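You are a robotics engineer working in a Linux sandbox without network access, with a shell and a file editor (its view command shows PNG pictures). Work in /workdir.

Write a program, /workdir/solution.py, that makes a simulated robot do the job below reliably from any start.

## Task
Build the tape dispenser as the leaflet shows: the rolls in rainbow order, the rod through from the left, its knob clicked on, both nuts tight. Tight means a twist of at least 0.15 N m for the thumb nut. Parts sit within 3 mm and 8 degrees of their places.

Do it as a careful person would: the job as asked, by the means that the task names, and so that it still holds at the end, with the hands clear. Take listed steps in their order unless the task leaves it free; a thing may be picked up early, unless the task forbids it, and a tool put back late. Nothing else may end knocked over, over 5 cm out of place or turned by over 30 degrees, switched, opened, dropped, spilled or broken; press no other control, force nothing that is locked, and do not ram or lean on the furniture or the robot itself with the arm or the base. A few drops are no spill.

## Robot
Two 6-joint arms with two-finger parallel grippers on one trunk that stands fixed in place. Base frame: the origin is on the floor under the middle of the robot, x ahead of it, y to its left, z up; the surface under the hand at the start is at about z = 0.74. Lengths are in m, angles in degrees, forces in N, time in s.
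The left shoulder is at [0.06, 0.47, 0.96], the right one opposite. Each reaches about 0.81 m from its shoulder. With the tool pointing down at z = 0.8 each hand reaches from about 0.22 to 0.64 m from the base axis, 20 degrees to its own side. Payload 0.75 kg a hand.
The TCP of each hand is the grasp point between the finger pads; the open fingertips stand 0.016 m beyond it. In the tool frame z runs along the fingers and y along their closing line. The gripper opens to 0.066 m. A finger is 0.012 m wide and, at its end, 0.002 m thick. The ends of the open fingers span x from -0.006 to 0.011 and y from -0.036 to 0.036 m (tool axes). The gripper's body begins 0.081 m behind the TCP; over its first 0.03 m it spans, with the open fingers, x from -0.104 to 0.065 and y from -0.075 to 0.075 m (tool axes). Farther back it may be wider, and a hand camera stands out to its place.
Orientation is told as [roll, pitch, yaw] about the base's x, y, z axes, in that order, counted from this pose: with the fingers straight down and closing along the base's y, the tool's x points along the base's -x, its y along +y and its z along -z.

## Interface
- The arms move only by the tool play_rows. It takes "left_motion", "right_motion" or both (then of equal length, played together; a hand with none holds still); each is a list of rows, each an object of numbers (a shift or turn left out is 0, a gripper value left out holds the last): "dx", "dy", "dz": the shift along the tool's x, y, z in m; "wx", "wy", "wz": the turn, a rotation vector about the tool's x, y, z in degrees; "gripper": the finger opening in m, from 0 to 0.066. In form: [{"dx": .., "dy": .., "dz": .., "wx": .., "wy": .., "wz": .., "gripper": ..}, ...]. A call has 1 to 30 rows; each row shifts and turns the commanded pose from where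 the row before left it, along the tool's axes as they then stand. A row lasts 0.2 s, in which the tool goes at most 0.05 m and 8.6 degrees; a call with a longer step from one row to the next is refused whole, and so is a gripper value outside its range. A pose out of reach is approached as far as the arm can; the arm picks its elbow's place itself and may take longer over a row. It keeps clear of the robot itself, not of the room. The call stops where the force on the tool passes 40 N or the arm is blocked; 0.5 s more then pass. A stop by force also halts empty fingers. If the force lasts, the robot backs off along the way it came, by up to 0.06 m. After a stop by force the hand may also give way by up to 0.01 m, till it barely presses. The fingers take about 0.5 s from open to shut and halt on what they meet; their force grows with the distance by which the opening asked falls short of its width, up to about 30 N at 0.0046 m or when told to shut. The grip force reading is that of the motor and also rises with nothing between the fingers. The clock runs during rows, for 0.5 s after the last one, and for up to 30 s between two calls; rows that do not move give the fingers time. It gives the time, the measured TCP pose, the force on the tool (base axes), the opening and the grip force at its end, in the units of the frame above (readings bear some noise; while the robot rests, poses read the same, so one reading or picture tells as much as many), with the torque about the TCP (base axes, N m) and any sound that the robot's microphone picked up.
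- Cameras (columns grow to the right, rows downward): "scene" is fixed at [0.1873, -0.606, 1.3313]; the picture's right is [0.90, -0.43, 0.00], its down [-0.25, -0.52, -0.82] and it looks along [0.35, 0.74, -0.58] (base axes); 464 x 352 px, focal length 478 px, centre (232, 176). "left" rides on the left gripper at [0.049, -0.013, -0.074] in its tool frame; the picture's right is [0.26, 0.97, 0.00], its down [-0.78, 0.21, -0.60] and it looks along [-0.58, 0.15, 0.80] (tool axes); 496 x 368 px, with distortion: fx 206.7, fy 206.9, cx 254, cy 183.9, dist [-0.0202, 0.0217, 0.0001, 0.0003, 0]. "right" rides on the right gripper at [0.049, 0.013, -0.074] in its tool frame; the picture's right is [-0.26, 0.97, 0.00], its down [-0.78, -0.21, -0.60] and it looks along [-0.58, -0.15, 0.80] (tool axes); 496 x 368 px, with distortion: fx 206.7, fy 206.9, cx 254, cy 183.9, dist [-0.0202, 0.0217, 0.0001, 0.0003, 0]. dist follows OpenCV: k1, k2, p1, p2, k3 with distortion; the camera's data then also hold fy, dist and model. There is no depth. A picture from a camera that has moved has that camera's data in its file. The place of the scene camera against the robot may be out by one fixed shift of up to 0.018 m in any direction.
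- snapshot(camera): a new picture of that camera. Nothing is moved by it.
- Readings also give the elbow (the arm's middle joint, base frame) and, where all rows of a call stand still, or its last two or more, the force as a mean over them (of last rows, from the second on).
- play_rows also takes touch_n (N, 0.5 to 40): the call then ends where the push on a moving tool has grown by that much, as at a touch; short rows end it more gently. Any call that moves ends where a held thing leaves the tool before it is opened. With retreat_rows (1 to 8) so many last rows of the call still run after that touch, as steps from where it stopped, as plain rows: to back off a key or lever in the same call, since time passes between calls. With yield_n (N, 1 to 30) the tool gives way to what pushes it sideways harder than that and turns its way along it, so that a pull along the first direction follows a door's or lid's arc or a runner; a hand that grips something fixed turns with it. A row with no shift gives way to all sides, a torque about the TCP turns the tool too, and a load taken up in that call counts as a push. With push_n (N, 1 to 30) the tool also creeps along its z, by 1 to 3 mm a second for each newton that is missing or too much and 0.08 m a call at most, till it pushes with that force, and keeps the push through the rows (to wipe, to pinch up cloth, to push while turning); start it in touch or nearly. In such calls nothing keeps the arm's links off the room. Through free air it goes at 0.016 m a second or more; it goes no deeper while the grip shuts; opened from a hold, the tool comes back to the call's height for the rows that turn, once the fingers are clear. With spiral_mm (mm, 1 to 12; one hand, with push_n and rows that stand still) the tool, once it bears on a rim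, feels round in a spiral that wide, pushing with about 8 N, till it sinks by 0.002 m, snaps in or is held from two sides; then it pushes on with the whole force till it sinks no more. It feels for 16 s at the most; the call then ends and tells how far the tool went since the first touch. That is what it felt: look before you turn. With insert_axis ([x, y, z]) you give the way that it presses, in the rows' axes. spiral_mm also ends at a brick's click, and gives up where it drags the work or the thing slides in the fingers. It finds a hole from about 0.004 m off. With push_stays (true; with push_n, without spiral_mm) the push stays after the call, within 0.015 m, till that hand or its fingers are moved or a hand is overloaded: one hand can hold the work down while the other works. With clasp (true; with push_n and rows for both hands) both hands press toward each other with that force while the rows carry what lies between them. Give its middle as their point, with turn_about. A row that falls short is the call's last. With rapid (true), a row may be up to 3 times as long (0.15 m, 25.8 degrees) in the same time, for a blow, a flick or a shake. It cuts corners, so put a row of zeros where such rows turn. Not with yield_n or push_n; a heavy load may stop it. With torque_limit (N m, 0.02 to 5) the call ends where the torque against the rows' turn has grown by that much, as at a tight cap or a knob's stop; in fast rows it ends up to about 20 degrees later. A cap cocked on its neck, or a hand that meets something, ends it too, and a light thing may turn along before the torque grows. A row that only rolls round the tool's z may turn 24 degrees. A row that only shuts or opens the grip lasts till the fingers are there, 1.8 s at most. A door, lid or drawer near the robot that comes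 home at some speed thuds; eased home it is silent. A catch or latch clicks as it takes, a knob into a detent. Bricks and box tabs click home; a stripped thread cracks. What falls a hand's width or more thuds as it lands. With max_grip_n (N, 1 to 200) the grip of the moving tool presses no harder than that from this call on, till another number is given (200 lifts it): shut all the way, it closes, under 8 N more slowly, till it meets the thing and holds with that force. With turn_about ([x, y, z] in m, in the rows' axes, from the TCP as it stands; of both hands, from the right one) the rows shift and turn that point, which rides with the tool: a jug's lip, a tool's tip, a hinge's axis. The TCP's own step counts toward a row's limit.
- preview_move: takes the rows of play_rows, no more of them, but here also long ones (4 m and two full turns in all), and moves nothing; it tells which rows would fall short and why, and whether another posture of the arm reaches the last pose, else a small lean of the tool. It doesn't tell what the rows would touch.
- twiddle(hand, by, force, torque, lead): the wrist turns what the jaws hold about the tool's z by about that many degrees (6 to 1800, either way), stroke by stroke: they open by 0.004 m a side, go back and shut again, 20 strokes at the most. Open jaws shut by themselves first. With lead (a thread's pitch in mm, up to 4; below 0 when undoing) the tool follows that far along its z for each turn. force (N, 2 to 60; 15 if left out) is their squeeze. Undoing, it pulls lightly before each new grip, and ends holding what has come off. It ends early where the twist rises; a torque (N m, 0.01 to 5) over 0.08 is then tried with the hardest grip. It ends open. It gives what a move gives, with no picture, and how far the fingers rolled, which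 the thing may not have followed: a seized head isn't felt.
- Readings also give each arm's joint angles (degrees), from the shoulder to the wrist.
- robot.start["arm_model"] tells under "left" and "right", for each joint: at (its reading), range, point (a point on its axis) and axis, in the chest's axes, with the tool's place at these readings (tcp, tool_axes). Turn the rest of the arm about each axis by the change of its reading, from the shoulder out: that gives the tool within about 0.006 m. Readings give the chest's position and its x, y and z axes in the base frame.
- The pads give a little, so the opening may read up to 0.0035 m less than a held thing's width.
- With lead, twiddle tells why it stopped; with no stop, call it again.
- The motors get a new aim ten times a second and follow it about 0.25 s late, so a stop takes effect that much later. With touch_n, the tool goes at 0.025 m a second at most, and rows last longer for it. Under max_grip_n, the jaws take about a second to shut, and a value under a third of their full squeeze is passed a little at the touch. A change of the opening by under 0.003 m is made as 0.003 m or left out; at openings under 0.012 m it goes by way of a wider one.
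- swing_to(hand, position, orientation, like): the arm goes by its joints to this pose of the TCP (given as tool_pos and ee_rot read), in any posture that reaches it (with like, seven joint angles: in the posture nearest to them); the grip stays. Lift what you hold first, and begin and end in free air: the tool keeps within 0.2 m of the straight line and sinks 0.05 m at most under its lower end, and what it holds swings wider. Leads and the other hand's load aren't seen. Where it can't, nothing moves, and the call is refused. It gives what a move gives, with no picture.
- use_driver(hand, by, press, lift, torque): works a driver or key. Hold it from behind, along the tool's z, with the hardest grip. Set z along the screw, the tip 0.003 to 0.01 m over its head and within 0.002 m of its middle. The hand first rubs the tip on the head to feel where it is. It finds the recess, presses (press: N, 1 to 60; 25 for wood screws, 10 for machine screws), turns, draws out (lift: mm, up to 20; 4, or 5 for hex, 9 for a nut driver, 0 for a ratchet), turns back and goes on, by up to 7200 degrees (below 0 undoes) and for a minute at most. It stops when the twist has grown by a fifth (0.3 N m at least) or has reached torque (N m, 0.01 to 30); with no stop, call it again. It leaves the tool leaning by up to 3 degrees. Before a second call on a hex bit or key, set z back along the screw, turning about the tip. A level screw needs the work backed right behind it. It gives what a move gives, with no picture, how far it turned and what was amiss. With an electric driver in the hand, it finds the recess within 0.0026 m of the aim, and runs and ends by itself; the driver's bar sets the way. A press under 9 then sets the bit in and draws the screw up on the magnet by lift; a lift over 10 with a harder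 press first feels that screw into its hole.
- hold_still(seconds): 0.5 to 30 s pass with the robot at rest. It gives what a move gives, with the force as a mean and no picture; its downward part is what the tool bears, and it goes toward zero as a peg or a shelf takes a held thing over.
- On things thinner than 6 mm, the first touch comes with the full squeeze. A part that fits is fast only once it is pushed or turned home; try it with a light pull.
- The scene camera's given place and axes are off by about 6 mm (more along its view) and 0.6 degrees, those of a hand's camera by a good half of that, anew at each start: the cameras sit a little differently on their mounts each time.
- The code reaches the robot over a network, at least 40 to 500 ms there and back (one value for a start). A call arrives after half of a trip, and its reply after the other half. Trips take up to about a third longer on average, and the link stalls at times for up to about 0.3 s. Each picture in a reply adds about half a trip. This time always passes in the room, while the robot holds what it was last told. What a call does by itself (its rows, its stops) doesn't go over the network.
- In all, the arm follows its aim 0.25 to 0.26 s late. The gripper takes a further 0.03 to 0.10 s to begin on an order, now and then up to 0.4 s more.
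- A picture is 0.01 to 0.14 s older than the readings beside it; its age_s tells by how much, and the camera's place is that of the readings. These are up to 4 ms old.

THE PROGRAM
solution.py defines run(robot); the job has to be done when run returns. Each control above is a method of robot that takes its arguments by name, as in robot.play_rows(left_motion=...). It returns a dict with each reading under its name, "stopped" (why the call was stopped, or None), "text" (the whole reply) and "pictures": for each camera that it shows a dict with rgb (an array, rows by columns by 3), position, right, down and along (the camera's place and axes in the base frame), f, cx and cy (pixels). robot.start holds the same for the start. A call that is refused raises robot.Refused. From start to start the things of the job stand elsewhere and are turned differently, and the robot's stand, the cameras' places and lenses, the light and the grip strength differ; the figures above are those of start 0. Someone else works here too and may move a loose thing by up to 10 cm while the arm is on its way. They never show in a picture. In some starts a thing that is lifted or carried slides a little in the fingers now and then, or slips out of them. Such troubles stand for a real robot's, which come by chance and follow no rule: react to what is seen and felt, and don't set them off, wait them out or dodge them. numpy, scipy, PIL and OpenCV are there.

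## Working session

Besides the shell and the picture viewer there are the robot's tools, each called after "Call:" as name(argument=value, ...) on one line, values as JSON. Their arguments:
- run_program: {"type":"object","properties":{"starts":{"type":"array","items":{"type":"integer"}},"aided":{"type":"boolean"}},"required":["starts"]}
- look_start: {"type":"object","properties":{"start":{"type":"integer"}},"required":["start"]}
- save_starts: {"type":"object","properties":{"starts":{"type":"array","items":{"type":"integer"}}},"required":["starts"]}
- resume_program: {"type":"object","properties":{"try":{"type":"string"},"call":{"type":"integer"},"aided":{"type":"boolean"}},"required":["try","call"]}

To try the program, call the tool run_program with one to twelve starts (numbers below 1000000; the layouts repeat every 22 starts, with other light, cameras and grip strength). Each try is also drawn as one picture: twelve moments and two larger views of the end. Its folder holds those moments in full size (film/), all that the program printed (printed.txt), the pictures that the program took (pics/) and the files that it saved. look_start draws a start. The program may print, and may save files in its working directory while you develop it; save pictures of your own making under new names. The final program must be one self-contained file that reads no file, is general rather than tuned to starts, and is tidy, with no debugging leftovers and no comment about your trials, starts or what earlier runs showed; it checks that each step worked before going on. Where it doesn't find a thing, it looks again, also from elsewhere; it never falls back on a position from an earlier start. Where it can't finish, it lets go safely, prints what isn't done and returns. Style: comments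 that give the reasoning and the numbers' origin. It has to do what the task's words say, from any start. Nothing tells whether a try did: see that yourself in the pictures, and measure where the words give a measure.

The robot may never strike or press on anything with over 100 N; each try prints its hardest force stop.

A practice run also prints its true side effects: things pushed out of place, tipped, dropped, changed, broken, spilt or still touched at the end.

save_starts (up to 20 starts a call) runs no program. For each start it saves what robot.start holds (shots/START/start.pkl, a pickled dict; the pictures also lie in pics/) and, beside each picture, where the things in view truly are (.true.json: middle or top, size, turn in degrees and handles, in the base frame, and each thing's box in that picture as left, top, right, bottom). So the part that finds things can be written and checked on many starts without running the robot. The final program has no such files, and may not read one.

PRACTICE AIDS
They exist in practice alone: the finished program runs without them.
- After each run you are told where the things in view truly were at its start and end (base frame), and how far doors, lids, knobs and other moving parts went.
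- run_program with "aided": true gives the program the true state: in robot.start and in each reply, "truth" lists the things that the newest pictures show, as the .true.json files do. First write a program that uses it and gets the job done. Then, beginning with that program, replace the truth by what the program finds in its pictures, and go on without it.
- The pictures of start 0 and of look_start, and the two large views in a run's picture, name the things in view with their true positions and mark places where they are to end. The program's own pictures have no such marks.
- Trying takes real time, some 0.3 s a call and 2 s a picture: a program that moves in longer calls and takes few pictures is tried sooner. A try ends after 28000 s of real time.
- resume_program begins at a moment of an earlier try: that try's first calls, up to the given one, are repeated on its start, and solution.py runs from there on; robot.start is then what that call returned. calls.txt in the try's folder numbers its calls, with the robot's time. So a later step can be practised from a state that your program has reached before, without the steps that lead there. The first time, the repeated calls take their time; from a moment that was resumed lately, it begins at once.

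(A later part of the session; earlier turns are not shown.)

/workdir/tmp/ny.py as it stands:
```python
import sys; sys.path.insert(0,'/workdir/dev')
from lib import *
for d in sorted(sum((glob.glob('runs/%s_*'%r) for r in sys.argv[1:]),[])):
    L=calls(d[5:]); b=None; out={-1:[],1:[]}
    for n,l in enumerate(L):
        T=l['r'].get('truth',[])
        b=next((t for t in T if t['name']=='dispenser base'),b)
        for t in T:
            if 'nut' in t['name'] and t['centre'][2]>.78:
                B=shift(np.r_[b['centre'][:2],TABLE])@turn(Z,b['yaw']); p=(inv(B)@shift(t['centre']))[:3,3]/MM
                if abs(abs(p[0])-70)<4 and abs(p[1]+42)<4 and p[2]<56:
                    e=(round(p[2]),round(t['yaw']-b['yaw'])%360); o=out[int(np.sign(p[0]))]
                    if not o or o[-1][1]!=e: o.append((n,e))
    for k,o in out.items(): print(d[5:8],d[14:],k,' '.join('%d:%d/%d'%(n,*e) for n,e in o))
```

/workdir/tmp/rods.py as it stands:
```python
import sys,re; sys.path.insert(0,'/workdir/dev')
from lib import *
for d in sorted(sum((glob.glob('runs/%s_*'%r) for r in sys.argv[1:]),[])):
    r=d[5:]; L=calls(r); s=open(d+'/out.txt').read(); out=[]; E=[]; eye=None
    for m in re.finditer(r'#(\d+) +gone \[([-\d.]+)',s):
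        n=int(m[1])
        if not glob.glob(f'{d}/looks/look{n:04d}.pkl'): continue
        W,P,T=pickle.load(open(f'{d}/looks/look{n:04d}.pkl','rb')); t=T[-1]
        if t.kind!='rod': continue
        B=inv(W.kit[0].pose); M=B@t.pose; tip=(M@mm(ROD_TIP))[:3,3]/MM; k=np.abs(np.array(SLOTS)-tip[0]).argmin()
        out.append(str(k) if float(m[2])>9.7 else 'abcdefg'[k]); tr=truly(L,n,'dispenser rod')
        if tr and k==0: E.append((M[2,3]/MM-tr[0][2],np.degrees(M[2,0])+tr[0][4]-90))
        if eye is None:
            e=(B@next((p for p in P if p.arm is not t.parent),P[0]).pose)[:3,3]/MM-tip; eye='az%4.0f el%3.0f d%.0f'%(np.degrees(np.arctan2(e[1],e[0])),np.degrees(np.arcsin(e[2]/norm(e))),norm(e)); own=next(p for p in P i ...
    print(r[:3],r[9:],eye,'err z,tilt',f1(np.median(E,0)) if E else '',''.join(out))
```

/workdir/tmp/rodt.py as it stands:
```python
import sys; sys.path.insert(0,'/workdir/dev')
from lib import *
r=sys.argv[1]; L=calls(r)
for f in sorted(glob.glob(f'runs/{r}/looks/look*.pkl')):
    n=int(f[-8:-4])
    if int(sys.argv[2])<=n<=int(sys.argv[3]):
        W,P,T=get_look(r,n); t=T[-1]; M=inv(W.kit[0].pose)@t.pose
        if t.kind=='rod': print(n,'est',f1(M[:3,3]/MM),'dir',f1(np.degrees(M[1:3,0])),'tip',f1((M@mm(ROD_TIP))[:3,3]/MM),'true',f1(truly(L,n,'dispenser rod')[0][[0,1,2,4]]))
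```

```bash
cd /workdir && cat src/55_handle*
```

```text
# ---------------------------------------------------------------------------- looking, taking and putting

# Where the left hand looks from, 0.18 m up; the right one mirrors it. Each is x, y, the lean away
# from the shoulder, the lean sideways and the roll. The varied wrist postures tell the joints' errors apart.
SURVEY = [(0.55, 0.1, 20, 0, -135), (0.4, 0.1, 40, 0, -135), (0.3, 0.1, -15, 0, -45), (0.3, 0.3, 20, -25, -45),
          (0.4, 0.3, -15, -25, 0), (0.5, 0.3, -15, 25, 90), (0.5, 0.4, 0, 0, 90), (0.55, 0.0, 40, 0, 135),
          (0.55, 0.2, 20, 25, 135), (0.4, 0.2, 40, 25, 135)]


def raised(tool, millimetres):
    """A tool pose raised without the jaws brushing against what lies between them."""
    return shift((Z - tool[2, 1] * tool[:3, 1]) / max(1 - tool[2, 1] ** 2, 0.6) * millimetres * MM) @ tool


def above(tool):
    """A tool pose raised till the fingertips clear everything of the kit."""
    return mm(z=max(15, 58 - ((tool @ TIPS)[2, 3] - TABLE) / MM)) @ raised(tool, 20)


class Worker(Rig):
    """What is done alike for all parts."""

    def __init__(self, robot):
        super().__init__(robot)
        self.planner = Planner(self.world)
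        self.surveys = 0
        self.errand = None  # the part last taken, and where it was to go

    def travel(self, arm, goal, ask=True):
        """Go round everything to a tool pose; the other arm is asked to make way if it is free."""
        rival = self.planner.other(arm)
        for attempt in range(8):
            path = self.planner.route(arm, goal)
            crowded = self.planner.room(arm, arm.joints_for(goal[None]), arm.width, self.world.things,
                                        rival.solids(rival.joints, rival.width)).min() < 1
            if (path is None or crowded) and ask and not self.world.load(rival):
                try:
                    self.park(rival, ask=False)
                except Trouble:  # this arm is in its way
                    self.park(arm, ask=False)
                    self.park(rival, ask=False)
                path = self.planner.route(arm, goal)
            if path is None:
                raise Trouble(f"the {arm.name} hand finds no clear way")
            if not self.go(arm, path, 50 if attempt else 100 if self.world.load(arm) else 150, free=True)["stopped"]:
                if not arm.in_step or np.abs(path[-1] - arm.joints).max() > 1:
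                    self.swing(arm, path[-1])
                return
            if arm.joints[2] > 48:  # only a stretched arm mistakes its friction for a collision
                break
        raise Trouble(f"the {arm.name} arm is stopped on its way")

    def park(self, arm, ask=True):
        if np.abs(arm.joints - PARK).max() > 4:
            self.travel(arm, arm.pose_at(PARK), ask)

    def survey(self):
        """Look over the table with the free hands, each time from a little elsewhere, and take stock."""
        left, pictures = self.arms[0], []
        for arm in self.arms:
            if not self.surveys:
                self.swing(arm, PARK)
            self.park(arm)
        for arm in itertools.filterfalse(self.world.load, self.arms):
            self.grip(arm, WIDE)
            for x, y, lean, side, roll in SURVEY:
                bearing = np.degrees(np.arctan2(y - left.shoulder[1], x - left.shoulder[0]))
                tool = (shift((x, y - 0.015 * (self.surveys % 3), TABLE + 0.18)) @ turn(Z, bearing) @ turn(Y, -lean)
                        @ turn(X, side) @ TOOL_DOWN @ turn(Z, roll * (1 - 0.3 * (self.surveys % 2))))
                self.go(arm, np.linspace(arm.joints, left.inverse(tool), 60), 170, free=True)
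                pictures.append(self.snapshot(arm))
            self.go(arm, np.linspace(arm.joints, PARK, 60), 170, free=True)
        if not self.world.things:
            self.world.tie(pictures)
        Search(self.world, pictures).take_stock()
        self.surveys += 1

    def look(self, arms, *things):
        """Measure where some things are, with the cameras as they stand.

        From close by, a loaded carrier may fit poorly; if the work keeps failing, the last survey is trusted instead.
        """
        things, pictures = [thing for thing in things if thing], [self.snapshot(arm) for arm in arms]
        for thing in things:
            trusted = thing.kind in CARRIERS and self.errand and self.errand[0].mishaps > 1
            if Search(self.world, pictures).track(thing) is False and not trusted:
                raise Trouble(f"the {thing.name} is not seen where it was expected")
        trace_look(self, pictures, things)

    def watch(self, arm, targets, tools, across):
        """Bring the other hand to where it sees the target points, clear of this one here and in the given poses.

        Returns the hands whose cameras can be used.
        """
        observer = self.planner.other(arm)
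        if self.world.load(observer):
            return [arm]
        rival = [solid for joints in (arm.joints, *map(arm.joints_for, tools)) for solid in arm.solids(joints, arm.width)]
        own = unit(targets.mean(0) - (arm.pose @ arm.mount)[:3, 3])
        for view in self.planner.viewpoints(observer, targets, rival, own, across)[:5]:
            path = self.planner.route(observer, view)
            if path is not None and not self.go(observer, path, 150, free=True)["stopped"]:
                return self.arms
        self.park(observer, ask=False)
        return [arm]

    def take(self, arm, thing, tool, width):
        """Close a hand on a thing, with a look from just above it first."""
        grasp = inv(thing.pose) @ tool
        self.travel(arm, above(tool))
        for _ in range(3):
            self.look([arm], thing.parent, thing)
            tools, planned = combine(thing.pose, SYMMETRY[thing.kind], grasp), tool
            tool = tools[angle_between(tools, tool).argmin()]
            if norm(tool[:3, 3] - planned[:3, 3]) < 6 * MM:
                break
            self.glide(arm, above(tool), 60)
        self.descend(arm, thing, tool, width)
        self.close(arm, thing, tool, width)

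    def descend(self, arm, thing, tool, width):
        """Bring the jaws round a thing; they are lined up just before they pass its top."""
        top = carry(thing.pose, thing.shape.hulls[0].corners)[:, 2].max()
        gate = raised(tool, np.clip((top - (tool @ TIPS)[2, 3]) / MM + 8, 8, 20))
        self.glide(arm, gate, 60, width=width + PLAY)
        self.settle(arm, gate, TIPS, spread((2, 1.5, 3), 2))
        self.glide(arm, tool, 30)
        self.settle(arm, tool, TIPS, spread((1.2, 0.8, 1.2), 1.2))

    def close(self, arm, thing, tool, width):
        # The jaws draw the thing to their middle and square it up; along them it stays as it lay.
        miss = twist_of(inv(arm.pose @ TIPS) @ tool @ TIPS)
        self.grip(arm, 0, max_grip_n=12 if thing.kind == "roll" and width > 30 * MM else 200)  # more makes a roll oval
        trace("   grip", thing.name, f1(miss / spread(1, 1)), "width %.1f of %.0f" % (arm.width / MM, width / MM))
        if not max(width - 5 * MM, EMPTY) < arm.width < width + 3 * MM:
            self.let_go(arm, width + PLAY)
            raise Trouble(f"the jaws did not close on the {thing.name} as they should")
        local = TIPS @ screw(miss * (1, 0, 1, 0, 1, 0)) @ inv(tool @ TIPS) @ thing.pose
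        faces = local[:3, int(thing.kind == "bar")]
        if abs(faces[1]) > np.cos(20 * DEG) and thing.kind != "roll":
            local = TIPS @ screw(np.r_[0, 0, 0, np.arcsin(np.cross(faces, Y)) * np.sign(faces[1])]) @ inv(TIPS) @ local
        self.world.set(thing, arm.pose @ local, ANYHOW / 50, arm)

    def let_go(self, arm, width):
        """Open just enough to be free, rise, and only then open wide."""
        self.grip(arm, width)
        self.glide(arm, [raised(arm.pose, 20), above(arm.pose)], 50, free=True)
        self.grip(arm, WIDE)

    def release(self, thing, seat, eyes):
        """Let go of a thing in its seat, and see where it has come to rest."""
        arm = thing.parent
        self.world.set(thing, seat.pose, ANYHOW / 50, seat.carrier)
        self.let_go(arm, arm.width + 6 * MM)
        neighbours = [other for other in self.world.all("roll") if 0 < norm(other.pose[:3, 3] - thing.pose[:3, 3]) < 30 * MM]
        self.look(eyes, seat.carrier, thing, *neighbours)
        trace("   rests", thing.name, f1(tw(inv(seat.pose) @ thing.pose)))

    def present(self, thing, seat, offset, spots, across=(), end=EYE):
        """Carry a thing to an offset from its seat and observe it there; anew, if it turns out to sit otherwise in the hand."""
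        arm = thing.parent
        for _ in range(3):
            cost, _, turned = self.planner.setting(thing, [seat])
            if cost >= UNABLE:
                break
            self.world.set(thing, thing.pose @ turned, ANYHOW / 50, arm)
            held = thing.local
            self.travel(arm, seat.pose @ offset @ inv(held))
            eyes = self.observe(thing, seat, spots, across, end)
            if norm((thing.local - held)[:3, 3]) < 12 * MM and skew(thing.kind, thing.local, held) < 8:
                return eyes
        raise Trouble(f"the {thing.name} cannot be put in place as it is held")

    def observe(self, thing, seat, spots, across, end):
        """See some spots from two sides, while a held thing has room to go on to an end pose. All count from its seat.

        across are the directions in which its place matters most. Returns the hands that see.
        """
        arm, tool = thing.parent, seat.pose @ end @ inv(thing.local)
        onward = blend(arm.pose, tool, np.linspace(1, 0, int(norm((tool - arm.pose)[:3, 3]) / 0.06) + 2, False))
        eyes = self.watch(arm, carry(seat.pose, np.array(spots) * MM), onward, np.reshape(across, (-1, 3)) @ seat.pose[:3, :3].T)
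        if not arm.in_step:
            self.swing(arm, arm.joints)
        self.look(eyes, seat.carrier, thing)
        return eyes

    def move(self, thing, stops, speed=40.0):
        self.glide(thing.parent, stops @ inv(thing.local), speed)

    def line_up(self, thing, pose, point, limits):
        self.settle(thing.parent, pose @ inv(thing.local), thing.local @ point, limits)

    def feed(self, thing, seat, before, way, point, limits, eyes, yields=False, tries=12):
        """Bring a point of a held thing from a pose before an opening a way (mm) into it; both count from the seat.

        A move scatters by about as much as the parts have play, and the forces are lost in the arm's
        friction. So it tries gently, tells from the way gone whether it is in, and else backs off and
        tries again. yields says that the carrier or the grip may give instead, which only a look shows.
        """
        ahead, aim, origin = unit(way), EYE, seat.pose[:3, 3]
        aside = unit(np.cross(ahead, self.world.random.normal(size=3)))

        def gone():
            return (inv(seat.pose) @ thing.pose @ point - before @ point)[:3, 3] / MM

        for attempt in range(tries):
            # A short run-up has the joints' friction acting the way it will in the push.
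            self.move(thing, seat.pose @ shift(np.outer((-5 * MM, 0)[attempt == 0:], ahead)) @ aim @ before)
            if attempt % 3 == 0:
                self.look(eyes, seat.carrier, thing)
            if norm(gone()) > 9 or norm(seat.pose[:3, 3] - origin) > 15 * MM:
                break
            self.line_up(thing, seat.pose @ aim @ before, point, limits)
            trace("   feed", attempt, "aim", f1(aim[:3, 3] / MM), "start", f1(gone()))
            if norm(np.cross(gone(), ahead)) > 3.5:
                aim = EYE
                continue
            self.move(thing, shift(seat.pose[:3, :3] @ (way - gone() @ ahead * ahead) * MM) @ thing.pose, 12)
            if yields:
                self.look(eyes, seat.carrier, thing)
            trace("      gone", f1(gone()), f1(thing.parent.force))
            if (way - gone()) @ ahead < 3.3 and norm(way - gone()) < 7 and skew(thing.kind, thing.pose, seat.pose @ before) < 8:
                return True
            # The pictures may be out by as much as the play, too, so later tries spiral outward by the golden angle.
            aside = turn(ahead, 137.5)[:3, :3] @ aside
            aim = shift(aside * 1.3 * limits[:3].min() * np.sqrt(attempt))
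        return False
```

```bash
cd /workdir && cat src/50_motion* && python tmp/rods.py 024
```

```text
# ---------------------------------------------------------------------------- motion

# A joint that is made to move at all stops about this far from where it should.
SCATTER = np.array([0.06, 0.18, 0.16, 0.11, 0.13, 0.15])
BLOCKED = 18.0  # N upward; friction alone reads half of this
EMPTY = 0.3 * MM  # shut jaws read less than this
STIFFNESS = np.array([2.2, 3.0, 3.5, 1.7, 1.7, 0.5])  # N m for each degree that a command leads its joint
LONGEST_ROW = spread(48, 8.4)[[0, 3]]
ROW_GRAIN = spread(0.1, 0.01)  # the robot rounds each row to this


class Rig:
    """Moves the arms to where they are really meant to be, in spite of their friction and sag."""

    def __init__(self, robot):
        self.robot = robot
        self.world = World(robot.start)
        self.arms = self.world.arms
        self.sounds = ""

    def call(self, name, **arguments):
        reply = getattr(self.robot, name)(**arguments)
        for arm in self.arms:
            arm.update(reply)
        self.sounds += str(reply.get("heard") or "")
        if reply["stopped"]:  # this resets the commands of both arms, even of one that stood still
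            for arm in self.arms:
                arm.lose_step()
        return reply

    def swing(self, arm, joints):
        """Go by the robot's own planner. Rows count from the commanded pose, which is known from here on."""
        command = arm.forward(joints + arm.lag(joints)[0])
        turned = Rotation.from_matrix((command @ TOOL_DOWN)[:3, :3]).as_euler("xyz", degrees=True)
        with suppress(self.robot.Refused):
            reply = self.call("swing_to", hand=arm.name, position=command[:3, 3].tolist(), orientation=turned.tolist(),
                              like=np.insert(joints, 2, 0).tolist())
            if not reply["stopped"]:
                arm.command, arm.in_step = command, True

    def snapshot(self, arm):
        picture = Picture(self.robot.snapshot(camera=arm.name)["pictures"][arm.name], arm, self.arms)
        trace_picture(self, picture)
        return picture

    def play(self, commands, width=None, free=False, **options):
        """Send joint commands, one a row, to one arm or both. Only a move through free air may fall short."""
        count = max(len(joints) for joints in commands.values())
        poses = np.stack([np.r_[[arm.command], arm.forward(joints[np.minimum(np.arange(count), len(joints) - 1)])]
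                          for arm, joints in commands.items()], 1)
        stops = []
        for here, there in zip(poses, poses[1:]):
            parts = int(max((norm(twist_of(move).reshape(2, 3)) / LONGEST_ROW).max() for move in inv(here) @ there)) + 1
            stops.extend(zip(*(blend(a, b, np.linspace(0, 1, parts + 1)[1:]) for a, b in zip(here, there))))
        for first in range(0, len(stops), 30):
            motions = {}
            for k, arm in enumerate(commands):
                rows = motions[arm.name + "_motion"] = []
                for stop in stops[first:first + 30]:
                    step = np.rint(twist_of(inv(arm.command) @ stop[k]) / ROW_GRAIN) * ROW_GRAIN
                    rows.append(dict(zip(("dx", "dy", "dz", "wx", "wy", "wz"), (step / spread(1000, 1)).round(4).tolist())))
                    arm.command = arm.command @ screw(step)
                if width is not None:
                    rows[0]["gripper"] = float(width)
            reply = self.call("play_rows", **motions, **options)
            short = "out of reach" in reply["text"]
            for arm in commands if short else ():
                arm.lose_step()
            if reply["stopped"] or short:
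                break
        if "the held thing left" in reply["text"]:
            self.call("hold_still", seconds=1.5)  # gentle jaws take that long to shut
        for arm in self.arms:
            thing = self.world.load(arm)
            if thing and arm.width < EMPTY:
                self.world.forget(thing)
                raise Trouble(f"the {thing.name} has left the fingers")
        if short and not free:
            raise Trouble("a hand cannot get to where it is needed")
        return reply

    def lead(self, arm, path):
        """Commands that make the joints follow a path: each is pulled ahead the way it has to go."""
        sag, friction = arm.lag(arm.joints)
        pull = np.clip((arm.inverse(arm.command) - arm.joints - sag) / friction, -0.5, 0.5)
        commands, passed = [], arm.joints
        for joints in path:
            going = np.abs(joints - passed) > 0.015
            pull = np.where(going, np.sign(joints - passed), pull)
            passed = np.where(going, joints, passed)
            sag, friction = arm.lag(joints)
            commands.append(joints + sag + pull * friction)
        return np.array(commands)

    def follow(self, arm, path, free=False, **options):
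        """Follow joints that are a row apart. What a move through free air falls short trims the sag."""
        before = arm.joints
        reply = self.play({arm: self.lead(arm, path)}, free=free, **options)
        if free and arm.in_step:
            arm.trim = arm.trim + 0.12 * np.clip(path[-1] - arm.joints, -0.4, 0.4) * (np.abs(path[-1] - before) > 0.5)
        return reply

    def pace(self, arm, path, speed):
        """Joints a row apart along a dense path, at up to this speed (mm a second) and easing out."""
        poses = arm.forward(path)
        lengths = np.maximum(norm(np.diff(poses[:, :3, 3], axis=0)) / MM, 4.5 * angle_between(poses[:-1], poses[1:]))
        lengths = np.r_[0, np.cumsum(lengths + 1e-6)]
        shares = np.linspace(0, 1, int(1.25 * lengths[-1] / (0.2 * speed)) + 3)[1:]
        marks = lengths[-1] * np.r_[0.6 * shares + 0.4 * np.sin(shares * np.pi / 2) ** 2, 1]
        return np.stack([np.interp(marks, lengths, joint) for joint in path.T], -1)

    def go(self, arm, path, speed, **options):
        return self.follow(arm, self.pace(arm, path, speed), **options)

    def glide(self, arm, stops, speed, **options):
        """Go straight to a tool pose, or from each of a stack of them to the next."""
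        stops = [arm.pose, *np.reshape(stops, (-1, 4, 4))]
        poses = np.vstack([blend(a, b, np.linspace(0, 1, 30)) for a, b in zip(stops, stops[1:])])
        return self.go(arm, arm.joints_for(poses), speed, **options)

    def press(self, forces, poses=None):
        """Let hands bear on what they hold with these forces; they are to stay where they are, or in the given poses."""
        commands = {}
        for arm, force in forces.items():
            joints = arm.joints_for(poses[arm]) if poses else arm.joints
            sag, friction = arm.lag(joints)
            lead = arm.levers(joints, TIPS) @ force / STIFFNESS
            commands[arm] = np.linspace(arm.inverse(arm.command), joints + sag + lead + np.clip(lead, -friction, friction), 5)[1:]
        return self.play(commands)

    def grip(self, arm, width, **options):
        return self.call("play_rows", **{arm.name + "_motion": [{"gripper": float(width)}]}, **options)

    def settle(self, arm, goal, frame, limits, rounds=7):
        """Bring a frame that rides on the tool within limits (a twist in its axes) of where the goal puts it.

        Each joint that is moved adds its scatter, so only those are moved that pay their way. Steps are
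        kept small, as a nearly straight wrist would ask for huge ones.
        """
        choices = np.array(list(itertools.product((0, 1), repeat=6)))[1:]
        for _ in range(rounds):
            back = inv(arm.pose @ frame)
            miss = twist_of(back @ goal @ frame) / limits
            if np.abs(miss).max() < 1:
                return True
            if arm.force[2] > BLOCKED:
                break
            slopes = np.array([twist_of(back @ pose @ frame) for pose in arm.pose_at(arm.joints + 0.01 * np.eye(6))])
            slopes = slopes.T / 0.01 / limits[:, None] * choices[:, None]
            steps = dot(inv(np.swapaxes(slopes, 1, 2) @ slopes + np.eye(6) / 9), (miss @ slopes)[:, None])
            steps /= np.maximum(np.abs(steps).max(1, keepdims=True) / 4, 1)
            expected = norm(dot(slopes, steps[:, None]) - miss) ** 2 + ((slopes * SCATTER) ** 2).sum((1, 2))
            self.follow(arm, arm.joints + np.outer((0.5, 1, 1), steps[expected.argmin()]))
        return False
024 43 az -95 el 44 d202 own-tip 1 err z,tilt [0.4 0.2] 01234
024 44 az -58 el 42 d183 own-tip 1 err z,tilt [1.7 0.3] 01234
024 46 az  99 el 50 d140 own-tip 0 err z,tilt [-0.1 0.2] 01234
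024 51 az -92 el 41 d153 own-tip 0 err z,tilt [0.8 -0.2] 01234
024 53 az -69 el 21 d192 own-tip 0 err z,tilt [0.2 0.6] 01234
024 55 az -94 el 51 d275 own-tip 0 err z,tilt [0.1 -0.1] 01cccccccc01cccccccc01234
024 56 az -98 el 43 d204 own-tip 1 err z,tilt [-0.5 -0.3] 01234
024 57 az -96 el 43 d273 own-tip 0 err z,tilt [-0.4 -0.3] 0bbbbbbbba0bb1cc0123e456
024 63 az  79 el 57 d179 own-tip 0 err z,tilt [-0.0 -0.1] 01234
024 69 az-102 el 47 d156 own-tip 1 err z,tilt [-1.6 -0.2] 01234
024 76 az-101 el 39 d284 own-tip 1 err z,tilt [-1.0 -0.2] 01234
024 81 az -94 el 43 d153 own-tip 1 err z,tilt [2.1 0.8] 01234
```

```bash
cd /workdir && R=024 W=170 ./q 55 440 540; python tmp/ny.py 017
```

```text
#441 grip rod [-0.1 -0.3 0.7 0.0 0.1 0.1] width 20.5 of 22
#451 feed 0 aim [0.0 0.0 0.0] start [-0.8 -0.3 0.2]
#454 gone [12.6 0.9 -0.7] [-9.0 3.9 4.0]
#459 feed 0 aim [0.0 0.0 0.0] start [1.1 0.2 -0.2]
#462 gone [12.7 -0.1 -0.2] [-10.1 5.4 4.5]
#474 feed 0 aim [0.0 0.0 0.0] start [0.4 0.3 -0.6]
#477 LOW base 0.59/717 [0.2 0.5 0.0 0.0 0.0 -0.6]
#477 gone [6.0 0.9 0.3] [-10.4 7.5 3.7]
#480 feed 1 aim [0.0 -0.0 -0.0] start [1.2 0.3 -0.4]
#483 LOW base 0.59/705 [0.8 0.5 0.0 0.0 -0.0 -0.7]
#483 gone [6.2 0.9 -0.3] [-9.8 8.1 4.7]
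#493 feed 0 aim [0.0 0.0 0.0] start [-0.4 0.8 -0.1]
#496 gone [6.0 1.4 1.0] [-9.0 7.2 5.2]
#499 feed 1 aim [0.0 0.0 -0.0] start [1.8 0.3 -0.6]
#502 LOW base 0.60/718 [0.3 0.3 0.0 -0.0 0.0 -0.5]
#502 gone [6.0 1.0 1.5] [-10.2 8.3 6.3]
#506 feed 0 aim [0.0 0.0 0.0] start [0.5 0.5 0.1]
#509 LOW base 0.56/707 [0.1 0.8 0.0 -0.0 -0.0 -0.8]
#509 gone [6.4 1.1 -0.1] [-10.6 8.9 2.7]
#511 feed 1 aim [0.0 -0.0 -0.0] start [0.3 0.5 0.4]
#514 LOW base 0.56/696 [-0.2 0.8 0.0 0.0 0.0 -0.6]
#514 gone [6.3 1.7 -0.3] [-10.1 8.5 3.1]
#520 feed 0 aim [0.0 0.0 0.0] start [1.3 -0.5 -0.0]
#523 LOW base 0.59/697 [-0.2 0.5 0.0 0.0 0.0 -0.4]
#523 gone [6.3 -0.0 3.4] [-8.9 8.6 4.7]
#531 feed 1 aim [0.0 -0.0 -0.0] start [0.3 1.0 0.4]
#534 LOW base 0.55/704 [-0.2 1.1 0.0 0.0 0.0 -0.6]
#534 gone [6.5 1.3 4.0] [-9.9 9.1 3.1]
Looking again: the rod does not go home
#534 == STATE trouble t=990 cpu=100 mem=230
017 0 -1 
017 0 1 
017 1 -1 
017 1 1 
017 11 -1 
017 11 1 
017 18 -1 
017 18 1 
017 2 -1 
017 2 1 
017 5 -1 
017 5 1 
017 7 -1 
017 7 1 
017 9 -1 
017 9 1 
```

```bash
cd /workdir && R=024 W=170 ./q 55 535 730 | grep -v LOW; python tmp/rodt.py 024_start55 440 720 | cut -c1-190 | head -70
```

```text
#549 feed 0 aim [0.0 0.0 0.0] start [0.2 -0.1 0.2]
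#552 gone [12.9 -0.2 0.2] [-11.2 5.6 4.6]
#555 feed 0 aim [0.0 0.0 0.0] start [0.3 0.1 -0.4]
#558 gone [13.0 1.1 0.6] [-11.0 6.5 3.0]
#570 feed 0 aim [0.0 0.0 0.0] start [1.6 -0.4 -0.3]
#573 gone [6.3 0.1 1.4] [-10.7 9.1 3.8]
#574 feed 1 aim [0.0 0.0 -0.0] start [-0.4 -0.5 -0.0]
#577 gone [6.4 -0.1 1.0] [-4.7 5.7 3.9]
#583 feed 0 aim [0.0 0.0 0.0] start [0.5 0.5 -0.4]
#586 gone [6.7 -0.8 2.7] [-10.3 10.3 4.4]
#589 feed 1 aim [0.0 -0.0 -0.0] start [-0.7 0.2 0.3]
#592 gone [6.6 0.2 1.6] [-10.3 9.1 1.9]
#597 feed 0 aim [0.0 0.0 0.0] start [-0.5 -0.1 -0.4]
#600 gone [6.7 -0.1 0.2] [-10.8 10.1 2.1]
#602 feed 1 aim [0.0 -0.0 -0.0] start [0.1 0.5 -0.1]
#605 gone [6.7 -0.2 -0.3] [-10.3 10.1 4.0]
#615 feed 0 aim [0.0 0.0 0.0] start [-0.6 0.4 0.8]
#618 gone [6.5 0.3 3.2] [-11.5 10.6 4.5]
#619 feed 1 aim [0.0 0.0 -0.0] start [0.3 -0.5 -0.1]
#622 gone [6.2 -0.5 3.2] [-10.1 10.4 3.0]
Looking again: the rod does not go home
#622 == STATE trouble t=1101 cpu=111 mem=230
#658 feed 0 aim [0.0 0.0 0.0] start [-1.8 0.1 -0.3]
#661 gone [12.3 0.8 -0.9] [-11.1 7.4 2.8]
#667 feed 0 aim [0.0 0.0 0.0] start [-1.1 -0.2 -0.1]
#670 gone [11.6 -0.8 -0.6] [-11.9 9.5 3.4]
#677 feed 0 aim [0.0 0.0 0.0] start [-0.2 0.1 0.5]
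#680 gone [9.8 1.0 1.3] [-9.9 10.9 3.7]
#690 feed 0 aim [0.0 0.0 0.0] start [-1.9 1.9 -0.9]
#693 gone [10.2 2.9 2.9] [-11.1 12.5 3.1]
#703 feed 0 aim [0.0 0.0 0.0] start [0.3 1.5 -0.2]
#706 gone [12.8 2.3 5.3] [-10.7 11.6 2.9]
Looking again: the rod is not seen where it was expected
#711 == STATE trouble t=1246 cpu=131 mem=230
448 est [-204.7 25.6 30.7] dir [0.3 -0.4] tip [-103.7 26.1 30.0] true [-206.0 25.0 31.0 91.0]
451 est [-189.8 23.2 35.0] dir [0.3 -1.0] tip [-88.8 23.7 33.2] true [-191.0 23.0 35.0 91.0]
454 est [-176.4 23.8 34.5] dir [0.6 -1.3] tip [-75.4 24.9 32.3] true [-178.0 24.0 35.0 91.0]
457 est [-157.4 25.1 34.8] dir [0.3 -1.0] tip [-56.4 25.6 33.1] true [-158.0 25.0 35.0 91.0]
462 est [-145.3 24.4 34.7] dir [-0.3 -1.3] tip [-44.3 23.9 32.3] true [-147.0 24.0 35.0 91.0]
465 est [-145.1 24.9 34.8] dir [-0.3 -1.2] tip [-44.2 24.4 32.6] true [-146.0 25.0 35.0 91.0]
468 est [-132.9 24.8 34.9] dir [0.2 -1.2] tip [-31.9 25.1 32.8] true [-134.0 25.0 35.0 91.0]
477 est [-126.0 23.5 35.3] dir [0.8 -1.4] tip [-25.0 24.9 32.8] true [-126.4 22.8 35.0 91.0]
483 est [-125.8 23.5 33.9] dir [0.8 -1.0] tip [-24.8 24.9 32.2] true [-125.8 21.6 34.0 91.0]
486 est [-132.0 24.7 34.1] dir [0.2 -0.8] tip [-31.0 25.0 32.6] true [-133.9 23.3 34.0 91.0]
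496 est [-126.0 23.9 33.6] dir [0.8 -0.9] tip [-25.0 25.4 32.0] true [-126.9 24.6 34.0 91.0]
502 est [-126.0 23.5 33.4] dir [0.9 -0.5] tip [-25.0 25.0 32.5] true [-126.4 23.4 34.0 90.0]
505 est [-131.7 24.1 34.2] dir [0.3 -1.1] tip [-30.7 24.6 32.3] true [-132.5 25.1 34.0 91.0]
509 est [-125.5 23.1 35.0] dir [1.1 -1.2] tip [-24.6 25.1 32.9] true [-125.9 23.3 35.0 91.0]
514 est [-125.7 24.2 35.2] dir [0.9 -1.4] tip [-24.7 25.7 32.7] true [-126.6 24.1 35.0 92.0]
517 est [-131.4 25.1 33.0] dir [0.3 -1.0] tip [-30.5 25.5 31.2] true [-132.6 24.5 33.0 91.0]
523 est [-125.7 22.5 34.2] dir [0.8 -0.5] tip [-24.7 24.0 33.4] true [-126.9 20.9 34.0 90.0]
534 est [-125.5 23.6 34.4] dir [0.9 -0.2] tip [-24.5 25.3 34.0] true [-126.7 22.7 34.0 90.0]
543 est [-205.7 21.7 31.8] dir [0.0 -0.2] tip [-104.7 21.8 31.5] true [-207.0 19.9 32.0 90.0]
546 est [-189.1 22.7 34.5] dir [0.3 -0.9] tip [-88.1 23.1 32.8] true [-190.1 22.0 34.0 91.0]
552 est [-176.1 23.6 35.2] dir [0.1 -1.1] tip [-75.1 23.8 33.2] true [-177.1 22.6 35.0 91.0]
555 est [-157.7 23.9 34.0] dir [0.1 -1.1] tip [-56.7 24.1 32.1] true [-158.0 22.9 34.0 91.0]
558 est [-144.9 24.8 34.9] dir [0.2 -1.0] tip [-44.0 25.1 33.1] true [-145.9 23.4 35.0 91.0]
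561 est [-144.8 24.8 35.7] dir [0.2 -0.8] tip [-43.8 25.0 34.3] true [-145.1 24.5 35.0 91.0]
564 est [-132.2 25.1 35.3] dir [-0.0 -1.0] tip [-31.2 25.1 33.6] true [-133.0 25.0 34.0 91.0]
573 est [-125.6 23.8 35.2] dir [0.1 -0.8] tip [-24.7 24.1 33.9] true [-126.5 23.6 35.0 91.0]
577 est [-125.6 22.3 34.5] dir [0.9 -0.6] tip [-24.6 23.9 33.5] true [-126.5 23.6 34.0 91.0]
580 est [-132.1 24.2 33.2] dir [0.2 -0.9] tip [-31.1 24.5 31.7] true [-132.9 25.8 33.0 91.0]
586 est [-125.3 21.9 34.4] dir [0.8 -0.4] tip [-24.3 23.2 33.7] true [-126.9 21.4 34.0 90.0]
592 est [-125.4 23.1 33.7] dir [0.6 -0.6] tip [-24.4 24.2 32.6] true [-126.6 21.3 33.0 91.0]
595 est [-131.6 24.9 34.8] dir [0.1 -0.9] tip [-30.7 25.1 33.3] true [-133.1 23.2 35.0 91.0]
600 est [-125.2 22.5 35.1] dir [0.8 -1.1] tip [-24.3 23.9 33.2] true [-127.0 23.3 35.0 91.0]
605 est [-125.3 22.6 34.5] dir [0.7 -1.0] tip [-24.3 23.8 32.7] true [-127.6 22.1 34.0 91.0]
608 est [-131.5 24.7 33.2] dir [0.2 -0.8] tip [-30.5 25.0 31.7] true [-133.0 24.1 33.0 91.0]
618 est [-125.5 23.6 33.9] dir [0.4 -0.4] tip [-24.5 24.3 33.2] true [-126.4 22.2 34.0 90.0]
622 est [-125.8 22.2 33.8] dir [0.7 -0.3] tip [-24.8 23.5 33.2] true [-126.4 22.2 33.0 90.0]
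654 est [-202.3 25.5 39.8] dir [-0.2 -0.2] tip [-101.3 25.2 39.5] true [-203.7 25.2 40.0 90.0]
657 est [-189.4 23.7 35.3] dir [0.1 -0.6] tip [-88.4 24.0 34.3] true [-190.1 24.0 35.0 91.0]
661 est [-176.6 24.6 34.1] dir [0.1 -1.1] tip [-75.7 24.8 32.1] true [-177.0 24.7 34.0 91.0]
664 est [-158.5 24.7 34.1] dir [0.0 -1.0] tip [-57.6 24.7 32.2] true [-159.8 25.3 34.0 91.0]
670 est [-146.4 22.7 33.9] dir [0.3 -1.2] tip [-45.4 23.2 31.9] true [-147.0 22.9 34.0 91.0]
673 est [-145.9 22.7 33.8] dir [0.4 -1.3] tip [-44.9 23.4 31.5] true [-146.0 23.2 34.0 91.0]
676 est [-130.9 24.5 33.0] dir [0.3 -0.9] tip [-29.9 24.9 31.4] true [-131.1 25.3 33.0 91.0]
680 est [-122.2 25.4 34.1] dir [-0.2 -0.2] tip [-21.2 25.0 33.8] true [-127.6 23.9 34.0 90.0]
683 est [-109.3 25.1 34.6] dir [0.2 -0.3] tip [-8.3 25.4 34.0] true [-125.9 21.2 34.0 91.0]
693 est [-95.8 25.6 35.1] dir [0.8 0.2] tip [5.2 26.9 35.4] true [-125.2 19.2 35.0 90.0]
696 est [-81.5 25.2 36.5] dir [0.5 0.7] tip [19.5 26.1 37.8] true [-119.2 16.8 36.0 89.0]
706 est [-67.2 25.0 36.4] dir [0.7 0.8] tip [33.8 26.3 37.8] true [-105.0 17.8 36.0 89.0]
```

```bash
cd /workdir && cat tmp/rodt.py; cat dev/lib.py | head -120; ls runs/024_start55 | head
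```

```text
import sys; sys.path.insert(0,'/workdir/dev')
from lib import *
r=sys.argv[1]; L=calls(r)
for f in sorted(glob.glob(f'runs/{r}/looks/look*.pkl')):
    n=int(f[-8:-4])
    if int(sys.argv[2])<=n<=int(sys.argv[3]):
        W,P,T=get_look(r,n); t=T[-1]; M=inv(W.kit[0].pose)@t.pose
        if t.kind=='rod': print(n,'est',f1(M[:3,3]/MM),'dir',f1(np.degrees(M[1:3,0])),'tip',f1((M@mm(ROD_TIP))[:3,3]/MM),'true',f1(truly(L,n,'dispenser rod')[0][[0,1,2,4]]))
"""Loads src/*.py into one namespace for offline work."""
import os
os.environ['OPENBLAS_NUM_THREADS']='1'
import glob,pickle,time,sys
JOB=None
def trace(*a): print(*(['#%d'%JOB.robot.n] if JOB else []),*a)
def trace_picture(rig,p):
    p.i=rig.robot.n; os.makedirs('looks',exist_ok=True); cv2.imwrite(f'looks/{p.i}.png',p.rgb[:,:,::-1])
def trace_move(arm,before,path,commands,pull):
    with open('moves.pkl','ab') as f: pickle.dump((arm.name,before,path,commands,pull,arm.joints),f)
for _f in sorted(glob.glob('/workdir/src/*.py')): exec(compile(open(_f).read(),_f,'exec'))
np.set_printoptions(suppress=True,linewidth=200,precision=2,floatmode='fixed',sign=' ')
def load(run):
    s=int(run.split('start')[1]); start=pickle.load(open(f'/workdir/shots/{s}/start.pkl','rb'))
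    W=World(start); P=[]
    for n,d in start['pictures'].items(): p=W.picture(n,d); p.i=0; P.append(p)
    for i,l in enumerate(pickle.load(open(f'/workdir/runs/{run}/log.pkl','rb'))):
        if l['name']=='snapshot':
            for a in W.arms: a.update(l['last'])
            for n,d in l['r']['pictures'].items(): p=W.picture(n,d); p.i=i+1; P.append(p)
    return W,P
KIND={'dispenser base':'base','plate holder':'plate rack','tape holder':'roll rack','rod rest':'rest','spotted tape roll':'roll','divider':'divider','end plate':'end plate','dispenser rod':'rod','rod knob':'knob','tear bar':'bar','thumb nut':'nut'}
def draw(W,p,things=None,s=3,box=None,robot=False,gam=0.75):
    p.aim(p.jitter); things=W.things if things is None else things
    im=((p.rgb[:,:,::-1]/255)**gam*255).astype('u1')
    x0,y0,x1,y1=box or (0,0,496,368)
    im=cv2.warpAffine(im,np.array([[s,0,-s*x0+(s-1)/2],[0,s,-s*y0+(s-1)/2]],float),(int((x1-x0)*s),int((y1-y0)*s)),flags=cv2.INTER_CUBIC)
    def pts(P,c,r=1):
        for u in (p.project(P)-(x0,y0))*s+(s-1)/2:
            if abs(u).max()<4000: cv2.circle(im,tuple(np.round(u*16).astype(int)),int(r*16),c,-1,cv2.LINE_AA,4)
    if things:
        for r,P,t in W.visible(p,things): pts(P,(0,0,255),1 if s>1.6 else .5)
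    if robot:
        for sh,pose in p.robot_solids():
            for h in sh.hulls: pts(carry(pose,h.points),(0,255,0),1.5)
    cv2.putText(im,str(getattr(p,'i','')),(5,20),0,0.7,(0,255,255),2)
    return im
def around(W,p,c,half,s,things=None,**k):
    p.aim(p.jitter); u=np.round(p.project(np.array(c))).astype(int); return draw(W,p,things,s,(u[0]-half,u[1]-half,u[0]+half,u[1]+half),**k)
def montage(ims,n,f):
    ims=list(ims)
    while len(ims)%n: ims.append(ims[0]*0)
    cv2.imwrite(f,np.vstack([np.hstack(ims[i:i+n]) for i in range(0,len(ims),n)]))
def tw(M): return twist_of(M)/spread(1,1)
def calib(W):
    for a in W.arms: print(a.name,a.offsets,'mount',tw(a.mount@inv(a.read_mount)),'root',tw(shift(-a.shoulder)@a.root@shift(a.shoulder)))
def best_views(W,P,thing,n,local=(0,0,0),key=None):
    """pictures in which a local point of a thing is nearest and not hidden by the fingers"""
    c=carry(thing.pose,np.array([local])*MM)[0]; out=[]
    for p in P:
        p.aim(p.jitter); u=p.project(c)
        if p.inside(u,15) and not p.cover(p.robot_solids(),4)[int(u[1]),int(u[0])]: out.append((norm(p.pose[:3,3]-c)/p.focal[0],p))
    out.sort(key=lambda x:x[0]); return c,[p for d,p in out[:n]]
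def zoomed(W,p,c,half_mm,size=330,**k):
    p.aim(p.jitter); d=(c-p.pose[:3,3])@p.pose[:3,2]; h=half_mm*MM/d*p.focal[0]; u=p.project(np.array(c))
    return cv2.resize(draw(W,p,k.pop('things',None),size/2/h,(u[0]-h,u[1]-h,u[0]+h,u[1]+h),**k),(size,size))
def calls(run):
    out=[]
    with open(f'/workdir/runs/{run}/log.pkl','rb') as f:
        while True:
            try: out.append(pickle.load(f))
            except Exception: return out
def jac(arm,q):
    M=arm.forward(q); D=arm.forward(q+.01*np.eye(6))
    return np.c_[D[:,:3,3]-M[:3,3],Rotation.from_matrix(D[:,:3,:3]@M[:3,:3].T).as_rotvec()].T/(.01*DEG)
def plan_view(W,tag='',s=2,extra=()):
    h=W.clutter.heights; im=cv2.applyColorMap(np.clip(h,0,255).astype('u1'),cv2.COLORMAP_JET); im[h==0]=30
    im=cv2.resize(im[::-1,::-1],None,fx=s,fy=s,interpolation=cv2.INTER_NEAREST)
    col=dict(red=(0,0,255),orange=(0,140,255),yellow=(0,255,255),green=(0,200,0),blue=(255,120,0),violet=(255,0,170))
    for sh,pose,c in [(t.shape,t.pose,col.get(t.name.split()[0],(220,220,220))) for t in W.things]+list(extra):
        for hull in sh.hulls:
            u=(GRID[-1,-1]-carry(pose,hull.corners)[:,:2])[:,::-1]/CELL*s+s/2
            cv2.polylines(im,[cv2.convexHull((u*16).astype('i4'))],True,c,1,cv2.LINE_AA,4)
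    cv2.putText(im,tag,(5,im.shape[0]-8),0,0.5,(255,255,255),1); return im
def trace_try(thing,pose,share,count):
    if os.environ.get('V'): print("   try", thing.name, pose[:3, 3] / MM, "%.2f" % share, count, tw(inv(pose) @ thing.pose))
def f1(v): return '['+' '.join('%.1f'%x for x in np.ravel(v))+']'
SEEN=[]
def trace_track(S,thing,pose,share,count):
    d=tw(inv(pose)@thing.pose)
    SEEN.append('%s %.2f/%d d%.1f,%.1f'%(thing.name[:7],share,count,norm(d[:3]),skew(thing.kind,pose,thing.pose)))
    if share<.6 or share>1 and len(S.pictures)>4: trace('   LOW',thing.name,'%.2f/%d'%(share,count),f1(d))
    if share<.6 and len(S.pictures)<5: dump_look(S.world,S.pictures,[thing],'low')
def light(p):
    import copy
    p=copy.copy(p)
    for k in('features','edge_distance','hidden','glare'): p.__dict__.pop(k,None)
    return p
def dump_look(W,pictures,things,tag='look'):
    os.makedirs('looks',exist_ok=True); P=[light(p) for p in pictures]
    for p in P: p.rgb=None
    c=W.clutter; W.clutter=None
    pickle.dump((W,P,things),open(f'looks/{tag}{pictures[-1].i:04d}.pkl','wb')); W.clutter=c
def trace_look(job,pictures,things):
    trace('   see',''.join(p.arm.name[0] for p in pictures),' | '.join(SEEN)); SEEN.clear(); dump_look(job.world,pictures,things)
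def get_look(run,n):
    d=sorted(glob.glob(f'/workdir/runs/*{run}'))[-1]; W,P,T=pickle.load(open(sorted(glob.glob(f'{d}/looks/*{int(n):04d}.pkl'))[0],'rb'))
    for p in P: p.rgb=cv2.imread(f'{d}/looks/{p.i}.png')[:,:,::-1].copy()
    return W,P,T
def state(run,n=-1):
    d=sorted(glob.glob(f'/workdir/runs/*{run}'))[-1]; F=sorted(glob.glob(d+'/state*.pkl'))
    return pickle.load(open(F[n] if n<0 else f'{d}/state{n:04d}.pkl','rb'))
def why(job,arm,q,width,but=(),rival=None):
    """what limits the room of a hand at these joints"""
    P=job.planner; S=arm.solids(q[None],width); out={}
    for t in job.world.things:
        if t not in but and t.parent not in job.arms: out[t.name]=min(out.get(t.name,99),gaps(S[:2],[(t.shape,t.pose)],.03)[0]/MM,gaps(S[2:],[(t.shape,t.pose)],.03)[0]/MM/2.5)
    out['beam']=min(gaps(S[:2],[(BEAM,EYE)],.03)[0]/MM,gaps(S[2:],[(BEAM,EYE)],.03)[0]/MM/2.5)
    o=P.other(arm); out['rival']=(gaps(S,rival or o.solids(o.joints,o.width),.06)[0]/MM-15)/3
    for nm,G in(('fingers',S[:2]),('body',S[2:])):
        p=np.hstack([carry(M,h.points) for s,M in G for h in s.hulls])[0]; out['clutter '+nm]=(p[:,2]-job.world.clutter.height(p)).min()/MM
    out['table']=(p[:,2].min()-TABLE)/MM*.4
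    return f1(q)+' '+', '.join('%s %.1f'%kv for kv in out.items() if kv[1]<9.9)
Thing.mishaps=0; Thing.hue=None; Thing.fast=False; Arm.in_step=True
def truly(L,n,name,near=None):
    """true centres (mm, base frame), yaw and tilt of the things of this name at call n"""
    T=L[n]['r'].get('truth',[]); b=next(t for k in range(n,-1,-1) for t in L[k]['r'].get('truth',[]) if t['name']=='dispenser base')
    B=shift(np.r_[b['centre'][:2],TABLE])@turn(Z,b['yaw'])
    out=[np.r_[(inv(B)@shift(t['centre']))[:3,3]/MM,(t['yaw']-b['yaw']+90)%180-90,t['tilt']] for t in T if name in t['name']]
    return min(out,key=lambda x:norm(x[:3]-near),default=np.zeros(5)) if near else out
calls.txt
film
film.png
log.pkl
looks
out.txt
pics
printed.txt
solution.py
state0046.pkl
```

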